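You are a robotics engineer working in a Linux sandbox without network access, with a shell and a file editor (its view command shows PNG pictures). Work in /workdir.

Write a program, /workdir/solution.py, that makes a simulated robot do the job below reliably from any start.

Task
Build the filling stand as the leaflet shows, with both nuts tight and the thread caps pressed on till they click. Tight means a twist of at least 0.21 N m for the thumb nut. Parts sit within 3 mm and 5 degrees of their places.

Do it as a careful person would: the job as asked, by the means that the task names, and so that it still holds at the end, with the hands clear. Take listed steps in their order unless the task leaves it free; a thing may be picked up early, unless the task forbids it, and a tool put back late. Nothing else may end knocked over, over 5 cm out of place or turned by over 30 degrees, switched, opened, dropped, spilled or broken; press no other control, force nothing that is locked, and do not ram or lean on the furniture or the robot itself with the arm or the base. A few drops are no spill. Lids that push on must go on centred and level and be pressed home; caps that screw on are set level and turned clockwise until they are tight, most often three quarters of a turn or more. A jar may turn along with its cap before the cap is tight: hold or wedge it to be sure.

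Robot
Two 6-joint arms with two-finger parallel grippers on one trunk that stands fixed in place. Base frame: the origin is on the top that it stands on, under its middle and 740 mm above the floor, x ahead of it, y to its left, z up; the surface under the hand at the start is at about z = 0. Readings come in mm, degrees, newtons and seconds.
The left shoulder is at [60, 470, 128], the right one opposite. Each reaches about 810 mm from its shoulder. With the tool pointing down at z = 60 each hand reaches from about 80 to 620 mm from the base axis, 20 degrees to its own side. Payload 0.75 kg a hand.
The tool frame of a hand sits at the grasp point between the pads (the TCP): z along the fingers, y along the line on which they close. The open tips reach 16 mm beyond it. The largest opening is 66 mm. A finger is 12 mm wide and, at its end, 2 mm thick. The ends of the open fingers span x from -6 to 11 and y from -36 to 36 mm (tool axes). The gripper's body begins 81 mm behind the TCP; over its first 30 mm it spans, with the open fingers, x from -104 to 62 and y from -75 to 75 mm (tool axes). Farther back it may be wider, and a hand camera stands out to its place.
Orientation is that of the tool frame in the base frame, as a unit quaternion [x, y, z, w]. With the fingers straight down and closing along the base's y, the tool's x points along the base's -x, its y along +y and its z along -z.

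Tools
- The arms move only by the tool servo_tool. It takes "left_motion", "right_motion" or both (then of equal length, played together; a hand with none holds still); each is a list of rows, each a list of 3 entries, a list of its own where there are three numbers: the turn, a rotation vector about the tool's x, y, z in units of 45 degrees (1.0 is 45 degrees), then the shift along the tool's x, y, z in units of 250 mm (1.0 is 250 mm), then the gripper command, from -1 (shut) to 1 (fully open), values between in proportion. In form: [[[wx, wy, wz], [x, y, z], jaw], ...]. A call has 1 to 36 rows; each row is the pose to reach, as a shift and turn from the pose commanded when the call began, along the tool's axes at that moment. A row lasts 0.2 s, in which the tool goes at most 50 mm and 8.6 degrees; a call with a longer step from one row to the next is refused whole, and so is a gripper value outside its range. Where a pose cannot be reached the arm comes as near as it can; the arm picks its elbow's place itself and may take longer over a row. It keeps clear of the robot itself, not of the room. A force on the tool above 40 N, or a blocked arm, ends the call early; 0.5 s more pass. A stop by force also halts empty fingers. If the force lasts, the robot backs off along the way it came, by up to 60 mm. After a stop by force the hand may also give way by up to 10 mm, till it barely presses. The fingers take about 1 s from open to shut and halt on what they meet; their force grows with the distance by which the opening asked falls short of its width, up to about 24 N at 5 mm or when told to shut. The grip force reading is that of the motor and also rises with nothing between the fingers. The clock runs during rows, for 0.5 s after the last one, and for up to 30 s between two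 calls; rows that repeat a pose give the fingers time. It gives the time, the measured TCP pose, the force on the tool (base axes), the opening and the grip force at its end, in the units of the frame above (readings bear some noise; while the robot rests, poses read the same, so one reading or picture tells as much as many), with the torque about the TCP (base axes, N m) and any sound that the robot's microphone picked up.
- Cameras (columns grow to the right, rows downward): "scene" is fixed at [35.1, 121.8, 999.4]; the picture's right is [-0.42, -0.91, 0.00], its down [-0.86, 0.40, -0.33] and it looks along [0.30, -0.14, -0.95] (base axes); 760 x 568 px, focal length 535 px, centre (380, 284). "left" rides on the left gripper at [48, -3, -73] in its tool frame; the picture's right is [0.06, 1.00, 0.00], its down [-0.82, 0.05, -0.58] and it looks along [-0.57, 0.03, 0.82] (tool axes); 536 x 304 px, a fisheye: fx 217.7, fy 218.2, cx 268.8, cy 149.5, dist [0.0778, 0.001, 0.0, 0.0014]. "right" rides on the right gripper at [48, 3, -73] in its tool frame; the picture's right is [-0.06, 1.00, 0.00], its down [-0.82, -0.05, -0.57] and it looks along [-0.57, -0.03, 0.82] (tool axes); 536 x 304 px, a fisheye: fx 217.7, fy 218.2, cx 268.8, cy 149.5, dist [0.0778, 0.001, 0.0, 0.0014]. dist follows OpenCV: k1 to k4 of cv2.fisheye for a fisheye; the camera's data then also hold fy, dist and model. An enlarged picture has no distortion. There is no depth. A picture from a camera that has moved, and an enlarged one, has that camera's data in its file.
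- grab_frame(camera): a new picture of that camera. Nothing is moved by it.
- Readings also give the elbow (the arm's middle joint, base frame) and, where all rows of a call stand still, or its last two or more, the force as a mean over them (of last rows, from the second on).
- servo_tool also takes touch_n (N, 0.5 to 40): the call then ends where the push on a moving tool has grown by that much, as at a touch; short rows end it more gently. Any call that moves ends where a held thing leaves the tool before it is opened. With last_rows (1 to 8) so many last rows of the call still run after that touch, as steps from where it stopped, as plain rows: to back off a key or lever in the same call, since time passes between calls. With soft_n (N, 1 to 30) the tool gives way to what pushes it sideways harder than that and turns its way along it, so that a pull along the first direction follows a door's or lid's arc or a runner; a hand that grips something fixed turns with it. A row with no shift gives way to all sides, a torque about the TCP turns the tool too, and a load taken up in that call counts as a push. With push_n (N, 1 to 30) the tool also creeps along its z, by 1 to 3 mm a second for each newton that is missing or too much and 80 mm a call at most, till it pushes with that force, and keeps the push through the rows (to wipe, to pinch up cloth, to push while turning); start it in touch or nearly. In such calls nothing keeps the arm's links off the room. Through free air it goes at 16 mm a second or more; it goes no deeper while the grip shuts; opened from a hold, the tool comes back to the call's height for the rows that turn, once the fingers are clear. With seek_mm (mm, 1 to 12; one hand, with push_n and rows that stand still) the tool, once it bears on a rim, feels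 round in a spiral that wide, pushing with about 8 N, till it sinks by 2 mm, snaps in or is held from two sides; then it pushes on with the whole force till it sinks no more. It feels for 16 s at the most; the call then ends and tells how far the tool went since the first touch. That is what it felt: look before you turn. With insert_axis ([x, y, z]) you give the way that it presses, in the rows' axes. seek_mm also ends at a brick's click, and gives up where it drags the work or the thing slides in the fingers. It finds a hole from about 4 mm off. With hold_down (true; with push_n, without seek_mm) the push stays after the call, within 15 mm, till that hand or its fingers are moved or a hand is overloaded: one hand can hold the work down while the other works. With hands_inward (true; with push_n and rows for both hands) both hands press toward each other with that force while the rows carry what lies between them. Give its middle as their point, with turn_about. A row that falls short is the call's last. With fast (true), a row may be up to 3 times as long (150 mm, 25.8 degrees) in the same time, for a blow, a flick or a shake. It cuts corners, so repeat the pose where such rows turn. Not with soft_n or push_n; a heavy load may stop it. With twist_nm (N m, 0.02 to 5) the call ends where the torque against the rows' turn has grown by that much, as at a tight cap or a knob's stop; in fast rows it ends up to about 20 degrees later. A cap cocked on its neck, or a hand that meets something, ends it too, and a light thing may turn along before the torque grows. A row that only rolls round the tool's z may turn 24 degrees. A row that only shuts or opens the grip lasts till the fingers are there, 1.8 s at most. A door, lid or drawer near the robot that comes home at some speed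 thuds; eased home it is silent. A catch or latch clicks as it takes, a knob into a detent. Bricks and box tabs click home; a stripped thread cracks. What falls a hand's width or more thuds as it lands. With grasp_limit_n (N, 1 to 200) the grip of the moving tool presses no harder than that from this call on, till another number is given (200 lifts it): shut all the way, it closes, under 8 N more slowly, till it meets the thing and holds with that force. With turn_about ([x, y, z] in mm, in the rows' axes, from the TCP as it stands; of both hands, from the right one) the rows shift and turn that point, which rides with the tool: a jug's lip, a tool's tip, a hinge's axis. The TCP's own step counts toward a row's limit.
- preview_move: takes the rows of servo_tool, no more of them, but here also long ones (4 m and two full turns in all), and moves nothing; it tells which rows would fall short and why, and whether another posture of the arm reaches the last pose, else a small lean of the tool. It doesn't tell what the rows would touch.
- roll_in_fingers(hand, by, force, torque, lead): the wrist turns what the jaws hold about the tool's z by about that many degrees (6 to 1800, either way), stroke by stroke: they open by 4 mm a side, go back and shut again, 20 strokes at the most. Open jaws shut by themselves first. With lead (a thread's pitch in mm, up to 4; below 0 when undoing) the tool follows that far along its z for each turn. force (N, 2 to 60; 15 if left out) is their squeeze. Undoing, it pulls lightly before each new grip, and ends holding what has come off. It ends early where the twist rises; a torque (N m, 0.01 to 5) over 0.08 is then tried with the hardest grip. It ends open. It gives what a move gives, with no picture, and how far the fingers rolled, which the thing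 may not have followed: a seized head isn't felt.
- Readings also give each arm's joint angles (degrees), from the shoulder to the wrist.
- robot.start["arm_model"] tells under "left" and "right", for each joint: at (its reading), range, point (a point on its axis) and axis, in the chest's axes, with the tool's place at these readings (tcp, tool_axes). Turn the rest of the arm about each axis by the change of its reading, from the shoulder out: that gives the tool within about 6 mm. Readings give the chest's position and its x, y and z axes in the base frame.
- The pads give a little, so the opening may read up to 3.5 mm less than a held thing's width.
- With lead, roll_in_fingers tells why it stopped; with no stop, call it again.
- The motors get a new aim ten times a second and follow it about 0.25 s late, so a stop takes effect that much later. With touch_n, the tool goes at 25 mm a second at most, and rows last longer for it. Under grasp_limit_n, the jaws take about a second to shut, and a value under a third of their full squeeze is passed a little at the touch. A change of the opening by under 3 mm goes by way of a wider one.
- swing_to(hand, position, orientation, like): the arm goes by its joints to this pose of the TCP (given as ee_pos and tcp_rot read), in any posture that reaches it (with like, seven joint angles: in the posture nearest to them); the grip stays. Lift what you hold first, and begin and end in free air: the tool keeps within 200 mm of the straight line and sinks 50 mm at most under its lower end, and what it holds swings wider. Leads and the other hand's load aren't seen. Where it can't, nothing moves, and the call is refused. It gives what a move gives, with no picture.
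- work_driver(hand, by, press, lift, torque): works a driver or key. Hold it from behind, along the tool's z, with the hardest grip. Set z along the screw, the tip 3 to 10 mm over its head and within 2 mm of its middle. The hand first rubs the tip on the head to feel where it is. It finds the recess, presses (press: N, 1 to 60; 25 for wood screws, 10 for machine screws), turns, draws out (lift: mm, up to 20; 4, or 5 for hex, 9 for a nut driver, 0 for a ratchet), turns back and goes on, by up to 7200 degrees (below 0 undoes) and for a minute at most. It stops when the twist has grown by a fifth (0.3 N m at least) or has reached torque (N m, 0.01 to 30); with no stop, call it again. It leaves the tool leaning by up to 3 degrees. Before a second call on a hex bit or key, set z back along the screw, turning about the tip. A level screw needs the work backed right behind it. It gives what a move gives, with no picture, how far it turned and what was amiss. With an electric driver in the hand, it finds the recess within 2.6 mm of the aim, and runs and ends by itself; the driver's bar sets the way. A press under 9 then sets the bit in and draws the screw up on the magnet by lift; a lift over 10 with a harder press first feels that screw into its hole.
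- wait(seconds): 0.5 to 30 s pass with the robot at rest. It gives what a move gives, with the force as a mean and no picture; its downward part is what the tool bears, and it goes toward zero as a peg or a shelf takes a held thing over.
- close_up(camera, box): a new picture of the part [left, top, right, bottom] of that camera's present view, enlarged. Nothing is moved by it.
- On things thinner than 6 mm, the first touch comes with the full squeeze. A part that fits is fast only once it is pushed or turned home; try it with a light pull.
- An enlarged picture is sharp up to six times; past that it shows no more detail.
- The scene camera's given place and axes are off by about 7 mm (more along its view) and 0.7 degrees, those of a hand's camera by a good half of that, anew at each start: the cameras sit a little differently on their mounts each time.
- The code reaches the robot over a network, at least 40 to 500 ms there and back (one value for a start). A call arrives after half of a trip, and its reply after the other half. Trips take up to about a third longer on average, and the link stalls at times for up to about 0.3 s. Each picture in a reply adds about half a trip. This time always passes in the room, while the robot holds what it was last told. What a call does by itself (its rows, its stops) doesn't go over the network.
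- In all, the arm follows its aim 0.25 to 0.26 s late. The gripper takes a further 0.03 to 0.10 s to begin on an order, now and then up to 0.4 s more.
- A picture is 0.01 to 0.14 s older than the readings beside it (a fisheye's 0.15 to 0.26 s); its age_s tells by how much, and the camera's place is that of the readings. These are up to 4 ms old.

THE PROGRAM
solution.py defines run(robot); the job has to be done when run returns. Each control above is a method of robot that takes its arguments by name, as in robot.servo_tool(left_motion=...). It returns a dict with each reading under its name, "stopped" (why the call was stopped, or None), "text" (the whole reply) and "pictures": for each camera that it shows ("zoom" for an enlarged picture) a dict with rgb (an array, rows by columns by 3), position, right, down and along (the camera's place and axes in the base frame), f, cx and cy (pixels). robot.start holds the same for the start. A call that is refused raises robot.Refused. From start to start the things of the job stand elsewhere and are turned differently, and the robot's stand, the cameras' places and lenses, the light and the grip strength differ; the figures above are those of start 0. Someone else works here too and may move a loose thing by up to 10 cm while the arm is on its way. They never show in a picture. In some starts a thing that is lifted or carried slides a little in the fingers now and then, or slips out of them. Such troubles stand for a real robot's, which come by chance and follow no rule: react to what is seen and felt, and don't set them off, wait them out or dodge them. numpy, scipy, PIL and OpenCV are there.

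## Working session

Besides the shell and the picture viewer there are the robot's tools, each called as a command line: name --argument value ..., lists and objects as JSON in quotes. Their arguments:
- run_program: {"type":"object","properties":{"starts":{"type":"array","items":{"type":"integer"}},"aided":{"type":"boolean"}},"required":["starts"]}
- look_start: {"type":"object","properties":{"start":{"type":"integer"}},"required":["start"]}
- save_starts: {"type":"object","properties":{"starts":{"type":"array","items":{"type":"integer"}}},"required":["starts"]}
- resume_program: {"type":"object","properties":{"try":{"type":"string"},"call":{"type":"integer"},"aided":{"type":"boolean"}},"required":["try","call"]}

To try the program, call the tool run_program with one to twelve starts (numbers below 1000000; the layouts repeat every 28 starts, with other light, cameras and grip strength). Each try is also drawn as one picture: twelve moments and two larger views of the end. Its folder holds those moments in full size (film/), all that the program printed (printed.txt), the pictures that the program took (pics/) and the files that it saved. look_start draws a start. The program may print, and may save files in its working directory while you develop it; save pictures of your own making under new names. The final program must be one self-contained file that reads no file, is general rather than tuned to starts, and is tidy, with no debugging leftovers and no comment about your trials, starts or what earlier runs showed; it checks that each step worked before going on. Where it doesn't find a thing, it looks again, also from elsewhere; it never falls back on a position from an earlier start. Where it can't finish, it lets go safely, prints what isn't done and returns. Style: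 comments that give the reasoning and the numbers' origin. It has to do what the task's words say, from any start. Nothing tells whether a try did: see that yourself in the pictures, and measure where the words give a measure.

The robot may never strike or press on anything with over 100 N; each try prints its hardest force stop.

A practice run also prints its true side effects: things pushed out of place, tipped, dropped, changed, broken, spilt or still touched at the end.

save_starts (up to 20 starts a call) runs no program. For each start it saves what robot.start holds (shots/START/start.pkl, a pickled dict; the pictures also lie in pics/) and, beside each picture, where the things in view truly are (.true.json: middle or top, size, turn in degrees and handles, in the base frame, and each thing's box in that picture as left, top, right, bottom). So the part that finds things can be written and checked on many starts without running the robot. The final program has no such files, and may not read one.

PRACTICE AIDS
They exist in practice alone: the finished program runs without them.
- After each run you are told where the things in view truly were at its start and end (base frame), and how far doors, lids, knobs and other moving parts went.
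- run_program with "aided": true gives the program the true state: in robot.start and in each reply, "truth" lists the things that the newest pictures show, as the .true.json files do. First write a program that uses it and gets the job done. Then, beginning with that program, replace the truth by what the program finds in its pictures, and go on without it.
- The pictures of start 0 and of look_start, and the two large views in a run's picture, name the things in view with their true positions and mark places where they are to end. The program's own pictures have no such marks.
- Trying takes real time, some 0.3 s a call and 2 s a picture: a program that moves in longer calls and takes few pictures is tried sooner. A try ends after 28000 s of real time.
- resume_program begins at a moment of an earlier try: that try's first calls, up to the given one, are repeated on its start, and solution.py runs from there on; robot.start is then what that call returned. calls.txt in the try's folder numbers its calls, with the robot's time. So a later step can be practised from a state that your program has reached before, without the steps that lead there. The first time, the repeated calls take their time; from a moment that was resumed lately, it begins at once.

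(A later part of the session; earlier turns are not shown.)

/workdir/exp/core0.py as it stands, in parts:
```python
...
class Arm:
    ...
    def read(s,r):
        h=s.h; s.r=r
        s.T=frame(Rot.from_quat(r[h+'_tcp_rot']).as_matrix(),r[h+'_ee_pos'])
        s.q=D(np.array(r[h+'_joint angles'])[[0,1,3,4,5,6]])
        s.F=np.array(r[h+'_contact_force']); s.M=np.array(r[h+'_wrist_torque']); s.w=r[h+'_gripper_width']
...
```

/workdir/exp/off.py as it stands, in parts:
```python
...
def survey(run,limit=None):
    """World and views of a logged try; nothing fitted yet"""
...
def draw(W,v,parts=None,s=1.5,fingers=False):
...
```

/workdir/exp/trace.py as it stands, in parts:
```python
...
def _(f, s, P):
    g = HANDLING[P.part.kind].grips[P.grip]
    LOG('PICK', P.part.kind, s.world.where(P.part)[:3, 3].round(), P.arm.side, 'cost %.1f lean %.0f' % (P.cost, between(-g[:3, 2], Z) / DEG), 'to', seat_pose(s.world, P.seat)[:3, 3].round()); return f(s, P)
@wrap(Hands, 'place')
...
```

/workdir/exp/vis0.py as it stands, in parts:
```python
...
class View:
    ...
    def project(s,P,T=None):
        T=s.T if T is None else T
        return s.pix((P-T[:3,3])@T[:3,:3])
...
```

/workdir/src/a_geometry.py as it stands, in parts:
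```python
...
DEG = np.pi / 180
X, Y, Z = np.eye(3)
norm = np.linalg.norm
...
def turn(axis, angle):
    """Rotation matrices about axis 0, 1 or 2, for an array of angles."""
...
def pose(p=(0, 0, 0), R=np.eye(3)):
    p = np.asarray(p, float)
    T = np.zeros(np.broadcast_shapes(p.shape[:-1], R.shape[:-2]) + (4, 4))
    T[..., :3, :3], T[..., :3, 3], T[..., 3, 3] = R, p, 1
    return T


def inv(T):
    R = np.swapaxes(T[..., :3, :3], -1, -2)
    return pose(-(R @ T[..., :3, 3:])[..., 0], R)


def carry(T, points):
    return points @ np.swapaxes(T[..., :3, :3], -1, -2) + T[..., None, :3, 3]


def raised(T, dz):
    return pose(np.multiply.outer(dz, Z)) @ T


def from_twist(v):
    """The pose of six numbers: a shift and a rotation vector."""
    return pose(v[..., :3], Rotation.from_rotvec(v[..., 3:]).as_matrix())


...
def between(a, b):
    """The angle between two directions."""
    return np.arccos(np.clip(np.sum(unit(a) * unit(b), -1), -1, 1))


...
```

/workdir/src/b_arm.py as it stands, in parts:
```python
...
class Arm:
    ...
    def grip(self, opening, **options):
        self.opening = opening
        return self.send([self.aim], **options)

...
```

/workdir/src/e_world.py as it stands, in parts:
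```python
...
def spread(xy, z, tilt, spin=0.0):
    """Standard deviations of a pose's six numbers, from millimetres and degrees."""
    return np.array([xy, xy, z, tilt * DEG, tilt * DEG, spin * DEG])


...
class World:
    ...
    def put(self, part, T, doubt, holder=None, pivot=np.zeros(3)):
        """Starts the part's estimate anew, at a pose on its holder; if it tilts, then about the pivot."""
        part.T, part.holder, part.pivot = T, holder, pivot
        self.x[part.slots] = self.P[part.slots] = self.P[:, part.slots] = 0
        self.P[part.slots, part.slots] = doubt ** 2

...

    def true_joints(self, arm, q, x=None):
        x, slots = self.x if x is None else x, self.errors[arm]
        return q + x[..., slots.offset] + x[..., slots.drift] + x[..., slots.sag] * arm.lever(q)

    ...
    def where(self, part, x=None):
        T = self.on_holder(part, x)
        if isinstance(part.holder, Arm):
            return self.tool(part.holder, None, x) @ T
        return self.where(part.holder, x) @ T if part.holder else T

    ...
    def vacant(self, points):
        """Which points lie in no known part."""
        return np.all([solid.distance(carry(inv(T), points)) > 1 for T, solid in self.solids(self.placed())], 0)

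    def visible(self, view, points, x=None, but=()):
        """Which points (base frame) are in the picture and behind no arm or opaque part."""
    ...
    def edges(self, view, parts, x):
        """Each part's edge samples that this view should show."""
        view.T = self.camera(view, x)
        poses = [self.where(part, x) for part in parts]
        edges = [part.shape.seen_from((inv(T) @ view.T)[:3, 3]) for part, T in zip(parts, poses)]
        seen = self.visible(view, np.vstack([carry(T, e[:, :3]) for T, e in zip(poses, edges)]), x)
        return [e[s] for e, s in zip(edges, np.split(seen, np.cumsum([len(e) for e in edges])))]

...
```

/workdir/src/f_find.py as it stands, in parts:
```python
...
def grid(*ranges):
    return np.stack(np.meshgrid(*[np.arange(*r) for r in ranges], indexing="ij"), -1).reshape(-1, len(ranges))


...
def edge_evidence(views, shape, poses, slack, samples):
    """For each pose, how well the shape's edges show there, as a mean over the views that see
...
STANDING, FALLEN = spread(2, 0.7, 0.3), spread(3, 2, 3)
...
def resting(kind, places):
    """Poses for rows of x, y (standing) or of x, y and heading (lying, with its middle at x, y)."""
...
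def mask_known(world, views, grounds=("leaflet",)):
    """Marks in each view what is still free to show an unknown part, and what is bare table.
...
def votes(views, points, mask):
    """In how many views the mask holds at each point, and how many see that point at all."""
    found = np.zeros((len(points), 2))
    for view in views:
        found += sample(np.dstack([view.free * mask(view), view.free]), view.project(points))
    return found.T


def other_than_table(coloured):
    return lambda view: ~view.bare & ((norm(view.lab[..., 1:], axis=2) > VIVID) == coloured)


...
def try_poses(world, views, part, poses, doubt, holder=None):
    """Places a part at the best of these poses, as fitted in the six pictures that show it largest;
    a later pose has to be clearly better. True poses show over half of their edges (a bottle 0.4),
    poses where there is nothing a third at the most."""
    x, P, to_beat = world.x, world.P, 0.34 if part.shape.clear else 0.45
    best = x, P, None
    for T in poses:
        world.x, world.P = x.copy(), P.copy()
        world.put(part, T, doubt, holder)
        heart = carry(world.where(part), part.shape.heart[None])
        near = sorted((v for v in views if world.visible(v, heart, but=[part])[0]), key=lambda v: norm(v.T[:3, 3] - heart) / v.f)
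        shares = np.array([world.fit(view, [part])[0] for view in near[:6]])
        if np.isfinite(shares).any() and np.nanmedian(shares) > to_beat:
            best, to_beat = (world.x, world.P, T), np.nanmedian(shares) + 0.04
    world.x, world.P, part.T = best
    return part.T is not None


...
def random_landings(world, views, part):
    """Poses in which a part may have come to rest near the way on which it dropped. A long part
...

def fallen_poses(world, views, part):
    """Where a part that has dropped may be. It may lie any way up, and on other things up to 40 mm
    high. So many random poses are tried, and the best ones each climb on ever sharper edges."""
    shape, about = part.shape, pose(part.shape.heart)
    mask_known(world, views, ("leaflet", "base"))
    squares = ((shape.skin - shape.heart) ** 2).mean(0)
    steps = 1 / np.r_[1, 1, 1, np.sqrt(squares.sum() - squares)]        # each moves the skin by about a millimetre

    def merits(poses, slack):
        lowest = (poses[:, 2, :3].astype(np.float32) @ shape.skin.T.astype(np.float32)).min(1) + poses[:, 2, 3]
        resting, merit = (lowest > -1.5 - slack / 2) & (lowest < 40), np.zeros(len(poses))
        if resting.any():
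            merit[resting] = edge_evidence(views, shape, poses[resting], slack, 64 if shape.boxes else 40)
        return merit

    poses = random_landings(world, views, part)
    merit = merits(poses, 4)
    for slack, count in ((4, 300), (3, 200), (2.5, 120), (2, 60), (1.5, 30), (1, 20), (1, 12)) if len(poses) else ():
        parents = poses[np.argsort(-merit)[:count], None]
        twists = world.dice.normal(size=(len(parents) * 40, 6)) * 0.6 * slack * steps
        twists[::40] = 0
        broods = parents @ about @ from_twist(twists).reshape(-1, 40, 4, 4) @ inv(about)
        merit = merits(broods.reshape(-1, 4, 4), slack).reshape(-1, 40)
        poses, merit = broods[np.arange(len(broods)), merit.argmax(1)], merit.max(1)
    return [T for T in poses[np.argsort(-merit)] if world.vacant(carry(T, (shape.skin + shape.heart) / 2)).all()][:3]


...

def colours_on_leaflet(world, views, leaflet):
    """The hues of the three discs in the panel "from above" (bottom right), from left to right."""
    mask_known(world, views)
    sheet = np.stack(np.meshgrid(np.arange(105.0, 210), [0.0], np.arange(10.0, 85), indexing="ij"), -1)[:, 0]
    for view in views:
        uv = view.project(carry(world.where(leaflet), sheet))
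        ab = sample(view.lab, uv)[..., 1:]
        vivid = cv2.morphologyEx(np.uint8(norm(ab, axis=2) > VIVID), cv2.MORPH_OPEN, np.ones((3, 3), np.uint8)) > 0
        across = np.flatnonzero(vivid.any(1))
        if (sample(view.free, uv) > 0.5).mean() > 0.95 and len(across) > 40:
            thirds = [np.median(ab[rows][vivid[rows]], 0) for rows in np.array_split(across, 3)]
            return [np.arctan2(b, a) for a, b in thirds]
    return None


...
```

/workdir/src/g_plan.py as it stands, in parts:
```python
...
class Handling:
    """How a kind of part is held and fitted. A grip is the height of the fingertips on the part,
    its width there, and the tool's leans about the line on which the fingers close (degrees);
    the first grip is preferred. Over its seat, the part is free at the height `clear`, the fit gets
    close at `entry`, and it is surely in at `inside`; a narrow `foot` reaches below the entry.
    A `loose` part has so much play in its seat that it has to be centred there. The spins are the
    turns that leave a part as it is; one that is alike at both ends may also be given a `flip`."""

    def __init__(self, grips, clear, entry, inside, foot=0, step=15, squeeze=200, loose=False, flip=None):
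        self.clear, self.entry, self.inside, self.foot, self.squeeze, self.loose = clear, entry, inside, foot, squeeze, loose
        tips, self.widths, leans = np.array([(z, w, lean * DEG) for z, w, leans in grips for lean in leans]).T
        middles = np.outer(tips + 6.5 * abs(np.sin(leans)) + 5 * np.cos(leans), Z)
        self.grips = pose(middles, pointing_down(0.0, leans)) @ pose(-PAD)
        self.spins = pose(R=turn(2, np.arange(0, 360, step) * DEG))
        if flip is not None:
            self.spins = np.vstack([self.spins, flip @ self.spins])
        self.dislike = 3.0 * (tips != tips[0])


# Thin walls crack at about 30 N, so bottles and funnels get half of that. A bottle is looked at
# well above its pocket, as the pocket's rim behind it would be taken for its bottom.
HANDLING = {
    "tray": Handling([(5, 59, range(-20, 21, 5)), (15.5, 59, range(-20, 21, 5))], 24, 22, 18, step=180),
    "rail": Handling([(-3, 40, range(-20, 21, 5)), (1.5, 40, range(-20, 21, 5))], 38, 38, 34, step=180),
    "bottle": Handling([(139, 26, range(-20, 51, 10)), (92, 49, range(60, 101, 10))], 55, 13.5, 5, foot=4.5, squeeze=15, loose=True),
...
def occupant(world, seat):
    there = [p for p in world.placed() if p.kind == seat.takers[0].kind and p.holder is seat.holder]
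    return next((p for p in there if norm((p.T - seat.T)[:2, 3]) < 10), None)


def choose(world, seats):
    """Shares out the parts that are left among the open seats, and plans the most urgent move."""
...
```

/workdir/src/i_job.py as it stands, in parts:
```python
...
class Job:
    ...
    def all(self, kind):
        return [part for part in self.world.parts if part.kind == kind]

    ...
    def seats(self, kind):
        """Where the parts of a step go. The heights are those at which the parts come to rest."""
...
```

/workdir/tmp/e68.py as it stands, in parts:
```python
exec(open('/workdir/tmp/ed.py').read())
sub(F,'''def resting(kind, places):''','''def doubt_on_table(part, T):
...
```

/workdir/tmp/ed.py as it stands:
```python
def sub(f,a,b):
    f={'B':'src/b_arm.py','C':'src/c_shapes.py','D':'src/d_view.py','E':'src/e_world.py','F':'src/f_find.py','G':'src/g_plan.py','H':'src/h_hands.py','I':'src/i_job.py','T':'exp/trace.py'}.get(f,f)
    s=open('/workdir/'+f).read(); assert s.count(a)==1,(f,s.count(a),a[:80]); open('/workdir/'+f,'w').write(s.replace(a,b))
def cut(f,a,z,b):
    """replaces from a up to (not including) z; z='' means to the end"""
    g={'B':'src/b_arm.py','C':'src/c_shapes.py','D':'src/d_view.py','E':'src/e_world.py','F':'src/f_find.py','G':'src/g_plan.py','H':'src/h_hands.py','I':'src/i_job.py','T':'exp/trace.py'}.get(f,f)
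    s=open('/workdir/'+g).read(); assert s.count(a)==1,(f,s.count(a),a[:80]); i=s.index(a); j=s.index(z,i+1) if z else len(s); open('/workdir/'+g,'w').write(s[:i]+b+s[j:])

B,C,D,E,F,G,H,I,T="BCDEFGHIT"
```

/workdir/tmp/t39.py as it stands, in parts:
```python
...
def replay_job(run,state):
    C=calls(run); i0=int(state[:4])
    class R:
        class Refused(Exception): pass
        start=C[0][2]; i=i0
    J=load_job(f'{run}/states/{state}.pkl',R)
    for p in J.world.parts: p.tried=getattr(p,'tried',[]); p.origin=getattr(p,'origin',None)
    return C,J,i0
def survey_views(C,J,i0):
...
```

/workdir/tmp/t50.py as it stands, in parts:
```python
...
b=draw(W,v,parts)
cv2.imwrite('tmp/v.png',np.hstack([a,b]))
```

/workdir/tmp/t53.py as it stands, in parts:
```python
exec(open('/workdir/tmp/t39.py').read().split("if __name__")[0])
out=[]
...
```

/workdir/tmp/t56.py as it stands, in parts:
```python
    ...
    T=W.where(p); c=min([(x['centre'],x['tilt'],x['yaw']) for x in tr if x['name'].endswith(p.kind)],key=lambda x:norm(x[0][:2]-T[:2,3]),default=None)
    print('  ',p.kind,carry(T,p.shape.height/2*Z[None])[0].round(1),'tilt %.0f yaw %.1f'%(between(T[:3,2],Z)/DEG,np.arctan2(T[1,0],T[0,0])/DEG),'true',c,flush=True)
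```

```bash
cd /workdir; export OMP_NUM_THREADS=1; cat > tmp/e69.py <<'EOF'
exec(open('/workdir/tmp/ed.py').read())
sub(E,'''    def true_joints(self''','''    def keep_above_table(self, part):
        """If a part seems to reach into the table, the table's top counts as a measurement, good to 0.3 mm."""
        states = np.vstack([self.x, self.x + 1e-5 * np.eye(len(self.x))])
        lowest = carry(self.where(part, states), part.shape.skin)[..., 2].min(1)
        if lowest[0] < 0:
            H = (lowest[1:] - lowest[0]) / 1e-5
            gain = self.P @ H / (H @ self.P @ H + 0.3 ** 2)
            self.x, self.P = self.x - gain * lowest[0], self.P - np.outer(gain, H @ self.P)

    def true_joints(self''')
sub(F,'''        if np.isfinite(shares).any() and np.nanmedian(shares) > to_beat:
''','''        if np.isfinite(shares).any() and np.nanmedian(shares) > to_beat:
            if T[2, 2] < 0.9 or part.fell is not None:
                world.keep_above_table(part)
''')
sub(G,'''    its width there, and the tool's leans about the line on which the fingers close (degrees);
    the first grip is preferred. Over its seat,''','''    its width there, the tool's leans about the line on which the fingers close (degrees), and where on
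    the part that is, if not across its middle; earlier grips are preferred. Over its seat,''')
sub(G,'''for z, w, leans in grips for lean in leans]).T
''','''for z, w, leans, *_ in grips for lean in leans]).T
        counts, places = [len(grip[2]) for grip in grips], [(*grip, pose())[3] for grip in grips]
''')
sub(G,'''self.grips = pose(middles,''','''self.grips = np.repeat(places, counts, 0) @ pose(middles,''')
sub(G,'''3.0 * (tips != tips[0])''','''3.0 * np.repeat(np.arange(len(grips)) ** 3, counts)''')
sub(G,'''    "rail": Handling([(-3, 40, range(-20, 21, 5)), (1.5, 40, range(-20, 21, 5))], 38, 38, 34, step=180),''','''    "rail": Handling([(-3, 40, range(-20, 21, 5)), (0.8, 40, range(-20, 21, 5)),
                      (0.8, 49, range(-20, 21, 5), pose(34 * X, turn(2, np.pi / 2)))], 38, 38, 34, step=180),''')
sub(G,'''# well above its pocket, as the pocket's rim behind it would be taken for its bottom.
''','''# well above its pocket, as the pocket's rim behind it would be taken for its bottom. A rail that
# lies too near the bottles for the width of the hand is taken through two of its holes.
''')
EOF
python3 tmp/e69.py; cat > tmp/t62.py <<'EOF'
# replay the survey that follows a state, then plan: RUN STATE KIND
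exec(open('/workdir/tmp/t39.py').read().split("#CUT")[0])
_tp=try_poses
def try_poses(world, views, part, poses, doubt, holder=None):
    f=world.fit; SH=[]; put=world.put
    world.put=lambda *a,**k:(SH.append([]),put(*a,**k))[1]
    world.fit=lambda *a,**k:(SH[-1].append(f(*a,**k)),SH[-1][-1])[1]
    r=_tp(world,views,part,poses,doubt,holder); del world.fit,world.put
    if part.kind==kind:
        for T,s in zip(poses,SH): print('   try',carry(T,part.shape.height/2*Z[None])[0].round(),'tilt %.0f'%(between(T[:3,2],Z)/DEG),np.array(s).ravel())
    return r
for run,at,kind in zip(sys.argv[1::3],sys.argv[2::3],sys.argv[3::3]):
  run='runs/'+run; state=[s for s in sorted(os.listdir(run+'/states')) if int(s[:4])>=int(at)][0]
  C,J,i0=replay_job(run,state[:-4]); V,i=survey_views(C,J,i0); W=J.world
  tr=sum([r['truth'] for n,k,r,t in C[i0:i] if isinstance(r,dict) and r.get('truth')],[])
  J.pictures=lambda:(V[:7],V[7:]); J.surveys+=1; t=time.time(); J.survey(); print(run,state,len(V),'t %.0f'%(time.time()-t),'missing',[p.kind for p in W.parts if p.T is None])
  print('   true',{(tuple(x['centre']),x['tilt']) for x in tr if x['name'].endswith(kind)})
  for p in J.all(kind):
    if p.T is not None: T=W.where(p); print('  ',p.kind,carry(T,p.shape.height/2*Z[None])[0].round(1),'tilt %.0f'%(between(T[:3,2],Z)/DEG))
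  try:
    P=choose(W,[s for s in J.seats(kind) if not occupant(W,s)]); print('   plan',P.arm.side,'cost %.1f'%P.cost,'grip',P.grip,P.seat.holder and P.seat.holder.kind,P.seat.T[:3,3])
  except Exception as e: print('  ',repr(e))
EOF
python3 tmp/t62.py 021_start49 283 spacer 021_start36 296 rail 021_start31 322 rail > tmp/o1.txt 2>&1 & python3 tmp/t62.py 021_start34 0 funnel 021_start34 369 funnel 021_start47 300 rail > tmp/o2.txt 2>&1; wait; cat tmp/o1.txt tmp/o2.txt
```

```text
   try [ 201. -463.    5.] tilt 90 [0.95 0.94 0.97 0.85 0.92 0.91]
runs/021_start49 0283_spacer.pkl 19 t 5 missing []
   true {((294.0, -6.0, 159.0), 0), ((200.0, -459.0, 8.0), 90)}
   spacer [295.5 -10.1 158.8] tilt 0
   spacer [ 200.2 -462.9    7.9] tilt 91
   plan right cost 10.8 grip 8 base [128.    0.  133.5]
   try [370.  93.  18.] tilt 0 [0.27 0.3  0.28 0.26 0.22 0.23]
   try [378.  93.   4.] tilt 0 [0.27 0.3  0.28 0.26 0.26 0.3 ]
   try [ 536. -120.   20.] tilt 55 [0.59 0.58 0.57 0.6  0.61 0.49]
   try [ 537. -123.   18.] tilt 59 [0.74 0.74 0.54 0.96 0.63 0.63]
   try [537. -95.  19.] tilt 58 [0.58 0.73 0.61 0.57 0.85 0.52]
runs/021_start36 0298_rail.pkl 19 t 7 missing []
   true {((394.0, -106.0, 4.0), 0)}
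   rail [ 536.9 -123.3   19. ] tilt 63
   Trouble('no hand finds a way to bring a rail to its place')
   try [402. -97.  18.] tilt 0 [0.86 0.47 0.63 0.51 0.49 0.42]
   try [406. -97.   4.] tilt 0 [0.99 0.7  0.87 1.   0.69 0.78]
   try [406. -97.   4.] tilt 0 [0.97 0.71 0.86 1.   0.69 0.76]
   try [406. -97.   5.] tilt 4 [0.99 0.72 0.86 1.   0.69 0.82]
   try [ 539. -171.   18.] tilt 60 [0.59 0.63 0.56 0.93 0.63 0.66]
   try [ 540. -172.   18.] tilt 62 [0.61 0.64 0.57 0.91 0.63 0.63]
runs/021_start31 0324_rail.pkl 19 t 8 missing []
   true {((408.0, -102.0, 4.0), 0)}
   rail [405.9 -96.7   4.2] tilt 0
   plan right cost 52.1 grip 21 base [  0.    0.  183.5]
   try [259.  50.  39.] tilt 0 [0.97 0.96 0.96 0.91 0.81 0.87]
   try [255. 141.  39.] tilt 0 [0.96 0.97 0.94 0.92 0.8  0.66]
   try [540.  62.  21.] tilt 65 [0.16 0.19 0.21 0.19 0.24 0.19]
   try [543.  44.  21.] tilt 65 [0.19 0.22 0.3  0.32 0.4  0.27]
   try [449. 345.  21.] tilt 65 [0.25 0.23 0.21 0.25 0.13]
   try [95. 39. 21.] tilt 65 [0.28 0.26 0.25 0.18 0.03 0.25]
   try [99. 62. 21.] tilt 65 [0.25 0.24 0.08 0.04 0.08 0.07]
runs/021_start34 0004_tray.pkl 20 t 11 missing ['funnel']
   true {((257.0, 138.0, 39.0), 0), ((505.0, 48.0, 22.0), 63), ((260.0, 47.0, 41.0), 0)}
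   funnel [258.   49.5  40. ] tilt 0
   funnel [254.8 140.   39.5] tilt 0
   TypeError("'>' not supported between instances of 'float' and 'NoneType'")
   try [258.  50.  39.] tilt 0 [0.96 0.96 0.95 0.9  0.81 0.85]
   try [255. 140.  39.] tilt 0 [0.95 0.98 0.97 0.95 0.78 0.7 ]
   try [481.  34.  45.] tilt 42 [0.19 0.18 0.29 0.32 0.23 0.24]
   try [481.  34.  44.] tilt 42 [0.22 0.2  0.26 0.29 0.22 0.25]
   try [481.  34.  44.] tilt 42 [0.2  0.21 0.24 0.34 0.22 0.25]
runs/021_start34 0371_funnel.pkl 19 t 6 missing ['funnel']
   true {((257.0, 138.0, 39.0), 0), ((447.0, 38.0, 53.0), 68), ((260.0, 47.0, 41.0), 0)}
   funnel [257.8  49.5  40.2] tilt 0
   funnel [254.7 140.   39.5] tilt 0
   plan right cost 1.3 grip 4 rail [-68.   0. -23.]
   try [298. -73.  18.] tilt 0 []
   try [300. -77.   4.] tilt 0 []
   try [ 519. -107.   51.] tilt 64 [0.3  0.31 0.44 0.15 0.49 0.47]
   try [511. -86.  65.] tilt 65 [0.48 0.38 0.35 0.68 0.7  0.4 ]
   try [512. -97.  65.] tilt 64 [0.5  0.4  0.45 0.32 0.72 0.39]
runs/021_start47 0301_rail.pkl 19 t 8 missing ['rail']
   true {((295.0, -74.0, 40.0), 180)}
   Trouble('no hand finds a way to bring a rail to its place')
```

```bash
cd /workdir; export OMP_NUM_THREADS=1; cat > tmp/t63.py <<'EOF'
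exec(open('/workdir/tmp/t39.py').read().split("#CUT")[0])
C,J,i0=replay_job('runs/021_start34','0371_funnel'); V,i=survey_views(C,J,i0); W=J.world
J.pictures=lambda:(V[:7],V[7:]); J.surveys+=1; J.survey(); views=V[1:]
p=[p for p in J.all('funnel') if p.T is None][0]
g=grid((440,453,2),(34,48,2),(-40*DEG,40*DEG,5*DEG)); P=np.vstack([raised(resting('funnel',g),z) for z in (29,31,33)])
mask_known(W,views,("leaflet","base"))
m=edge_evidence(views,p.shape,P,1.5,40); T=P[m.argmax()]; print(m.max(),carry(T,39*Z[None]),T[:3,2])
F=fallen_poses(W,views,p)
for sl in (4,2,1): print(sl,edge_evidence(views,p.shape,np.array([T,F[0],pose()]),sl,40))
print(W.vacant(carry(T,(p.shape.skin+p.shape.heart)/2)).all(), votes(views,carry(T,p.shape.heart[None]),other_than_table(True)), carry(T,p.shape.heart[None]))
L=random_landings(W,views,p); h=carry(L,p.shape.heart[None])[:,0]; print(len(L),h.min(0),h.max(0))
print(try_poses(W,views,p,[T],FALLEN))
for k,A in enumerate((T,F[0])):
    W.put(p,A,FALLEN); heart=carry(A,39*Z[None]); near=sorted((v for v in views if W.visible(v,heart,but=[p])[0]),key=lambda v:norm(v.T[:3,3]-heart)/v.f)[:6]; row=[]
    for v in near:
        im=draw(W,v,[p],3); u=np.int_(v.project(heart)[0]*3); im=np.pad(im,((150,150),(150,150),(0,0))); row.append(im[u[1]:u[1]+300,u[0]:u[0]+300])
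    cv2.imwrite(f'tmp/r{k}.png',np.hstack(row))
cv2.imwrite('tmp/v.png',np.vstack([cv2.imread(f'tmp/r{k}.png') for k in (0,1)]))
EOF
rm -f tmp/v.png; python3 tmp/t63.py
```

```text
0.680618921085564 [[446.    40.    52.08]] [ 0.88 -0.23  0.42]
4 [0.69 1.25 0.64]
2 [0.69 0.91 0.42]
1 [0.61 0.71 0.33]
True [[9.]
 [9.]] [[469.2   33.78  63.28]]
80000 [227.5   -2.47   1.5 ] [572.35  72.5   71.5 ]
True
```

View /workdir/tmp/v.png

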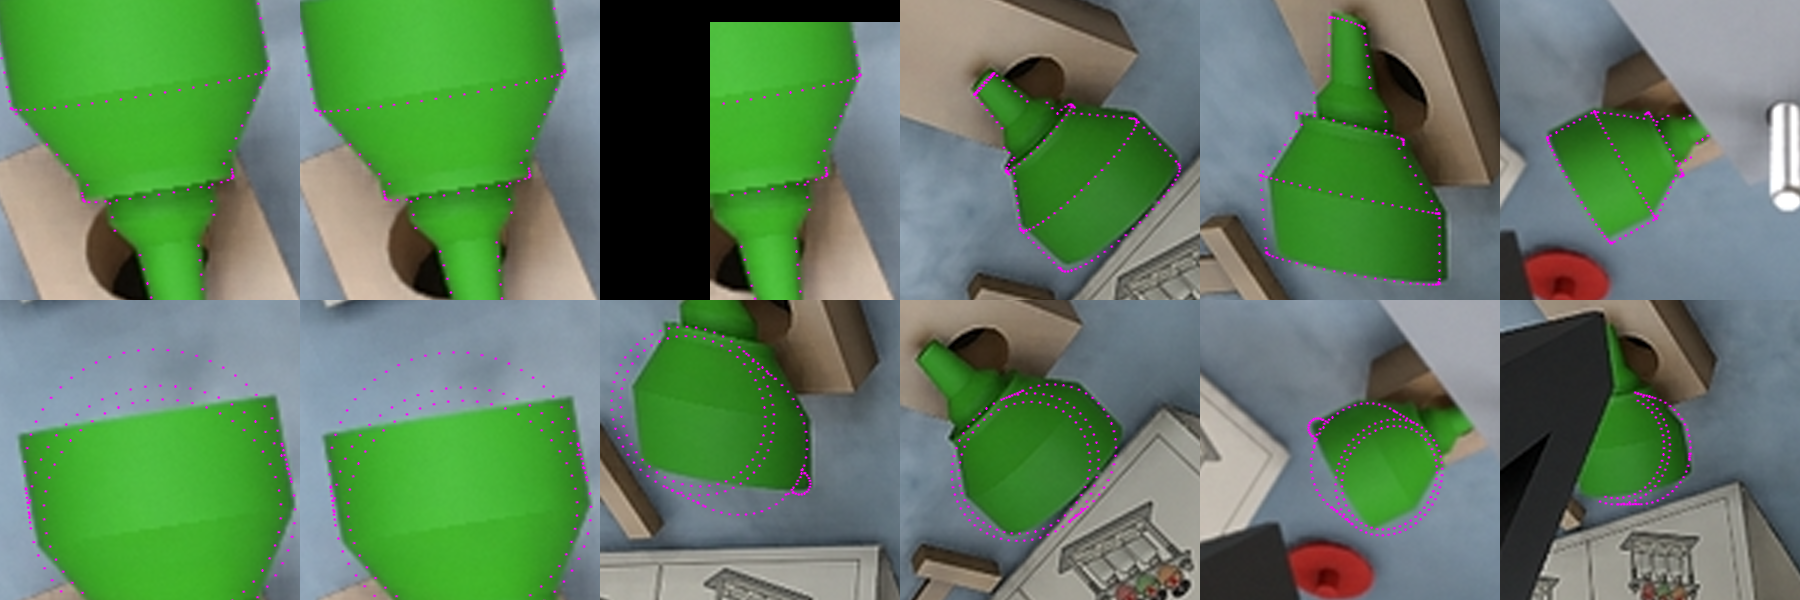

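```bash
cd /workdir; export OMP_NUM_THREADS=1; cat > tmp/e70.py <<'EOF'
exec(open('/workdir/tmp/ed.py').read())
cut(F,'def fallen_poses(','def colours_on_leaflet(','''def fallen_poses(world, views, part, lying):
    """Where a part that has dropped may be, lying or else about upright, and perhaps on other things
    up to 40 mm high. Many random poses are tried, and the best ones each climb on ever sharper edges."""
    shape, about = part.shape, pose(part.shape.heart)
    mask_known(world, views, ("leaflet", "base"))
    squares = ((shape.skin - shape.heart) ** 2).mean(0)
    steps = 1 / np.r_[1, 1, 1, np.sqrt(squares.sum() - squares)]        # each moves the skin by about a millimetre

    def merits(poses, slack):
        lowest = (poses[:, 2, :3].astype(np.float32) @ shape.skin.T.astype(np.float32)).min(1) + poses[:, 2, 3]
        possible = (lowest > -1.5 - slack / 2) & (lowest < 40) & (abs(poses[:, 2, 2]) < 0.69 if lying else poses[:, 2, 2] > 0.75)
        merit = np.zeros(len(poses))
        if possible.any():
            merit[possible] = edge_evidence(views, shape, poses[possible], slack, 64 if shape.boxes else 40)
        return merit

    poses = random_landings(world, views, part)
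    merit = merits(poses, 4)
    for slack, count in ((4, 300), (3, 200), (2.5, 120), (2, 60), (1.5, 30), (1, 20), (1, 12)) if len(poses) else ():
        parents = poses[np.argsort(-merit)[:count], None]
        twists = world.dice.normal(size=(len(parents) * 40, 6)) * 0.6 * slack * steps
        twists[::40] = 0
        broods = parents @ about @ from_twist(twists).reshape(-1, 40, 4, 4) @ inv(about)
        merit = merits(broods.reshape(-1, 4, 4), slack).reshape(-1, 40)
        poses, merit = broods[np.arange(len(broods)), merit.argmax(1)], merit.max(1)
    return [T for T in poses[np.argsort(-merit)] if world.vacant(carry(T, (shape.skin + shape.heart) / 2)).all()][:3]


def find_fallen(world, views, part):
    """Weighs where the plain search has put a dropped part against where else it may lie."""
    poses, part.T = [] if part.T is None else [world.where(part)], None
    for lying in (False,) if part.shape.boxes else (False, True):
        poses += fallen_poses(world, views, part, lying)
    try_poses(world, views, part, poses, FALLEN / 2 + spread(0, 0, 0, bool(part.shape.boxes)))


''')
EOF
python3 tmp/e70.py; python3 tmp/t62.py 021_start36 296 rail 021_start36 334 rail 021_start34 51 tray > tmp/o1.txt 2>&1 & python3 tmp/t62.py  021_start34 369 funnel 021_start34 405 funnel 021_start34 500 funnel > tmp/o2.txt 2>&1; wait; cat tmp/o1.txt tmp/o2.txt | grep -v "tilt 0 \[0.9"; sed -n '/ 300 PICK/,/ 359 PICK/p' runs/021_start34/trace.txt | cut -c1-170
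```

```text
   try [370.  93.  18.] tilt 0 [0.27 0.3  0.28 0.26 0.22 0.23]
   try [378.  93.   4.] tilt 0 [0.27 0.3  0.28 0.26 0.26 0.3 ]
   try [ 536. -107.   19.] tilt 41 [0.36 0.44 0.53 0.57 0.63 0.43]
   try [541. -96.  16.] tilt 41 [0.37 0.44 0.41 0.63 0.79 0.42]
   try [ 538. -119.   17.] tilt 41 [0.36 0.4  0.35 0.46 0.65 0.4 ]
runs/021_start36 0298_rail.pkl 19 t 7 missing []
   true {((394.0, -106.0, 4.0), 0)}
   rail [ 539.  -106.5   17.8] tilt 46
   Trouble('no hand finds a way to bring a rail to its place')
   try [ 540. -118.   13.] tilt 63 [0.59 0.61 0.81]
   try [ 543. -119.   22.] tilt 62 [0.63 0.62 0.68 0.86 0.58 0.61]
   try [ 536. -119.   19.] tilt 41 [0.36 0.32 0.28 0.29 0.43 0.4 ]
   try [538. -93.  18.] tilt 41 [0.35 0.22 0.52 0.88 0.71 0.87]
   try [539. -75.  18.] tilt 41 [0.32 0.35 0.4  0.81 0.41 0.72]
runs/021_start36 0366_rail.pkl 20 t 6 missing []
   true {((394.0, -106.0, 4.0), 0)}
   rail [ 542.9 -119.3   21.9] tilt 62
   Trouble('no hand finds a way to bring a rail to its place')
   try [ 384. -183.   11.] tilt 0 [0.44 0.41 0.54 0.48 0.52 0.52]
   try [ 387. -182.   11.] tilt 0 [0.62 0.66 0.21 0.51 0.72 0.42]
   try [ 379. -180.   17.] tilt 14 [0.97 0.94 0.99 0.98 0.98 0.93]
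   try [ 379. -180.   18.] tilt 15 [0.96 0.94 0.99 0.97 0.98 0.93]
   try [ 379. -180.   17.] tilt 15 [0.97 0.94 0.99 0.97 0.98 0.93]
runs/021_start34 0053_tray.pkl 20 t 9 missing []
   true {((382.0, -182.0, 19.0), 16)}
   tray [ 379.2 -180.1   18.1] tilt 15
   plan right cost 5.9 grip 6 base [ 0.  0. 14.]
   try [481.  34.  45.] tilt 41 [0.18 0.19 0.28 0.31 0.23 0.24]
   try [481.  33.  45.] tilt 41 [0.21 0.2  0.27 0.29 0.23 0.23]
   try [481.  33.  43.] tilt 41 [0.2  0.2  0.28 0.31 0.22 0.23]
   try [442.  40.  57.] tilt 74 [0.58 0.6  0.76 0.79 0.73 0.63]
   try [442.  40.  57.] tilt 74 [0.58 0.59 0.75 0.8  0.76 0.63]
   try [443.  41.  58.] tilt 78 [0.49 0.49 0.65 0.62 0.48 0.59]
runs/021_start34 0371_funnel.pkl 19 t 8 missing []
   true {((257.0, 138.0, 39.0), 0), ((447.0, 38.0, 53.0), 68), ((260.0, 47.0, 41.0), 0)}
   funnel [257.6  49.5  40.2] tilt 0
   funnel [254.5 139.9  39.5] tilt 0
   funnel [443.9  40.3  54.8] tilt 71
   plan left cost 7.2 grip 11 None [143.75 315.15   4.6 ]
   try [480.  34.  45.] tilt 40 [0.3  0.3  0.39 0.25 0.34 0.22]
   try [480.  35.  45.] tilt 41 [0.2  0.22 0.27 0.19 0.34 0.2 ]
   try [480.  34.  45.] tilt 40 [0.26 0.27 0.34 0.25 0.29 0.24]
   try [444.  40.  54.] tilt 72 [0.63 0.63 0.76 0.78 0.8  0.69]
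   try [444.  40.  53.] tilt 72 [0.62 0.67 0.8  0.77 0.8  0.72]
   try [444.  40.  53.] tilt 72 [0.62 0.64 0.75 0.78 0.8  0.72]
runs/021_start34 0405_funnel.pkl 20 t 8 missing []
   true {((257.0, 138.0, 39.0), 0), ((447.0, 38.0, 53.0), 68), ((260.0, 47.0, 41.0), 0)}
   funnel [257.6  49.4  40.6] tilt 0
   funnel [254.6 140.   40. ] tilt 0
   funnel [444.9  40.2  52. ] tilt 71
   plan left cost 7.2 grip 11 None [143.75 315.15   4.6 ]
   try [480.  34.  45.] tilt 41 [0.2  0.2  0.24 0.22 0.37 0.21]
   try [480.  34.  46.] tilt 41 [0.3  0.3  0.43 0.23 0.34 0.22]
   try [480.  35.  45.] tilt 41 [0.28 0.28 0.41 0.23 0.26 0.22]
   try [444.  40.  54.] tilt 72 [0.6  0.63 0.8  0.77 0.83 0.72]
   try [444.  40.  53.] tilt 71 [0.64 0.65 0.78 0.76 0.81 0.71]
   try [444.  40.  54.] tilt 72 [0.64 0.65 0.78 0.76 0.82 0.7 ]
runs/021_start34 0510_funnel.pkl 20 t 8 missing []
   true {((257.0, 138.0, 39.0), 0), ((447.0, 38.0, 53.0), 68), ((260.0, 47.0, 41.0), 0)}
   funnel [257.6  49.4  40.6] tilt 0
   funnel [254.6 139.9  40. ] tilt 0
   funnel [445.3  40.   52.7] tilt 69
   plan left cost 7.1 grip 10 None [143.75 315.15   4.6 ]
 300 PICK rail [ 415. -147.   -1.] right cost 11.1 lean 5 to [ 311. -177.  183.]
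 303    fit rail loose hand r91 moved [ 0.1  0.2 -0.1  0.  -0.  -0. ] stand71 
 305    settle [ 0.6 -1.4  0.2] -> [-0.3  0.4  0.7] 1
 306    grip 39.6
 310    fit rail held hand r86 moved [ 0.3  0.1  0.   0.   0.  -0.1] stand0 
 311    fit rail held scene r93 moved [-0.1  0.   0.1 -0.   0.  -0. ] stand69 
 319    settle [0.4 0.5 2.2] -> [-0.6 -0.7  4.6] 7
 322    sink 8.6 -> -2.2 rel [ 0.8  0.2 31.8] 3
 327    sink 4.8 -> 4.6 rel [ 0.8 -0.3  4.9] 4
 330    fit rail seated hand r87 moved [ 0.6 -1.1  4.8  0.7 -1.7 -0. ] stand85 
 331    fit rail seated scene r89 moved [-0.1  0.   0.3 -0.   0.1  0. ] stand69 
 331 PLACED rail seated False sure True fast False [ 0.5 -1.   5.1  0.7 -1.6 -0. ]
 331 PICK rail [ 310. -178.  188.] right cost 5.6 lean 20 to [ 311. -177.  183.]
 333    fit rail seated hand r92 moved [ 0.3 -0.1  0.1 -0.   0.1  0. ] stand100 
 334    settle [-0.7 -0.4  0.1] -> [-0.7 -0.4  0.1] 0
 335    grip 39.3
 339    fit rail held hand r82 moved [ 0.4  0.  -0.5  0.1 -0.  -0.1] stand0 
 340    fit rail held scene r87 moved [-0.1  0.  -0.1  0.   0.  -0. ] stand71 
 342    settle [ 0.7 -1.   5.4] -> [-1.2 -1.1  5.2] 1
 346    sink 9.2 -> -0.9 rel [ 0.9  0.7 33.1] 4
 355    sink 4.7 -> 0.6 rel [1.2 1.5 0.9] 8
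 358    fit rail seated hand r89 moved [-1.2  0.6  0.5 -0.1 -0.3 -0.1] stand100 
 359    fit rail seated scene r84 moved [ 0.3  0.1  0.2  0.   0.1 -0. ] stand71 
 359 PLACED rail seated True sure True fast False [0. 0. 0. 0. 0. 0.]
 359 PICK funnel [468.  49.   3.] left cost 9.7 lean 80 to [102. 295.   5.]
```

```bash
cd /workdir; ls; ls src runs tmp | head -150; wc -l src/*; cat build.sh; nproc; free -g
```

```text
__pycache__
build.sh
exp
mont.py
pics
runs
shots
solution.py
src
start0
tmp
runs:
002_start0
003_start0
003_start2
003_start3
004_start0
004_start1
004_start3
004_start9
005_start0
005_start1
005_start3
005_start9
006_start10
006_start18
006_start2
007_start10
007_start16
007_start2
007_start7
008_start0
008_start1
008_start11
008_start12
008_start15
008_start18
008_start2
008_start3
008_start4
008_start6
008_start7
008_start8
009_start0
009_start1
009_start2
009_start7
010_start0
010_start1
010_start18
010_start2
010_start3
010_start4
010_start6
010_start7
010_start8
011_start0
011_start1
011_start2
012_start0
012_start1
012_start15
012_start3
012_start4
012_start6
012_start7
012_start8
013_start0
013_start1
013_start11
013_start2
013_start3
013_start4
013_start6
013_start7
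014_start0
014_start1
014_start11
014_start2
014_start3
014_start4
014_start6
014_start7
015_start0
015_start1
015_start15
015_start2
015_start3
015_start4
015_start6
015_start8
016_start0
017_start35
017_start37
017_start38
017_start39
017_start40
017_start41
017_start42
017_start44
017_start45
017_start46
018_start0
018_start1
018_start2
018_start3
018_start4
018_start6
018_start7
018_start8
019_start20
019_start21
019_start22
019_start23
019_start24
019_start25
019_start26
019_start27
019_start33
019_start57
021_start28
021_start30
021_start31
021_start34
021_start36
021_start43
021_start47
021_start49

src:
a_geometry.py
b_arm.py
c_shapes.py
d_view.py
e_world.py
f_find.py
g_plan.py
h_hands.py
i_job.py

tmp:
a.png
b.png
ba.py
ba0.pkl
ba1.pkl
ba3.pkl
ba9.pkl
cal0.pkl
cal1.pkl
cal11.pkl
cal12.pkl
cal15.pkl
cal18.pkl
cal2.pkl
cal3.pkl
cal4.pkl
cal6.pkl
cal7.pkl
cal8.pkl
cl0.png
    83 src/a_geometry.py
   186 src/b_arm.py
   160 src/c_shapes.py
    70 src/d_view.py
   299 src/e_world.py
   310 src/f_find.py
   271 src/g_plan.py
   324 src/h_hands.py
   233 src/i_job.py
  1936 total
#!/bin/bash
# ./build.sh LIMIT [extra files]: dev build; ./build.sh final: the plain program
cd /workdir
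if [ "$1" = final ]; then cat src/*.py > solution.py; else L=$1; shift; (cat src/*.py "$@"; echo "DOG_LIMIT=$L"; cat exp/dog.py) > solution.py; fi
python3 -m py_compile solution.py && wc -l solution.py
2
               total        used        free      shared  buff/cache   available
Mem:               3           0           3           0           0           3
Swap:              0           0           0
```

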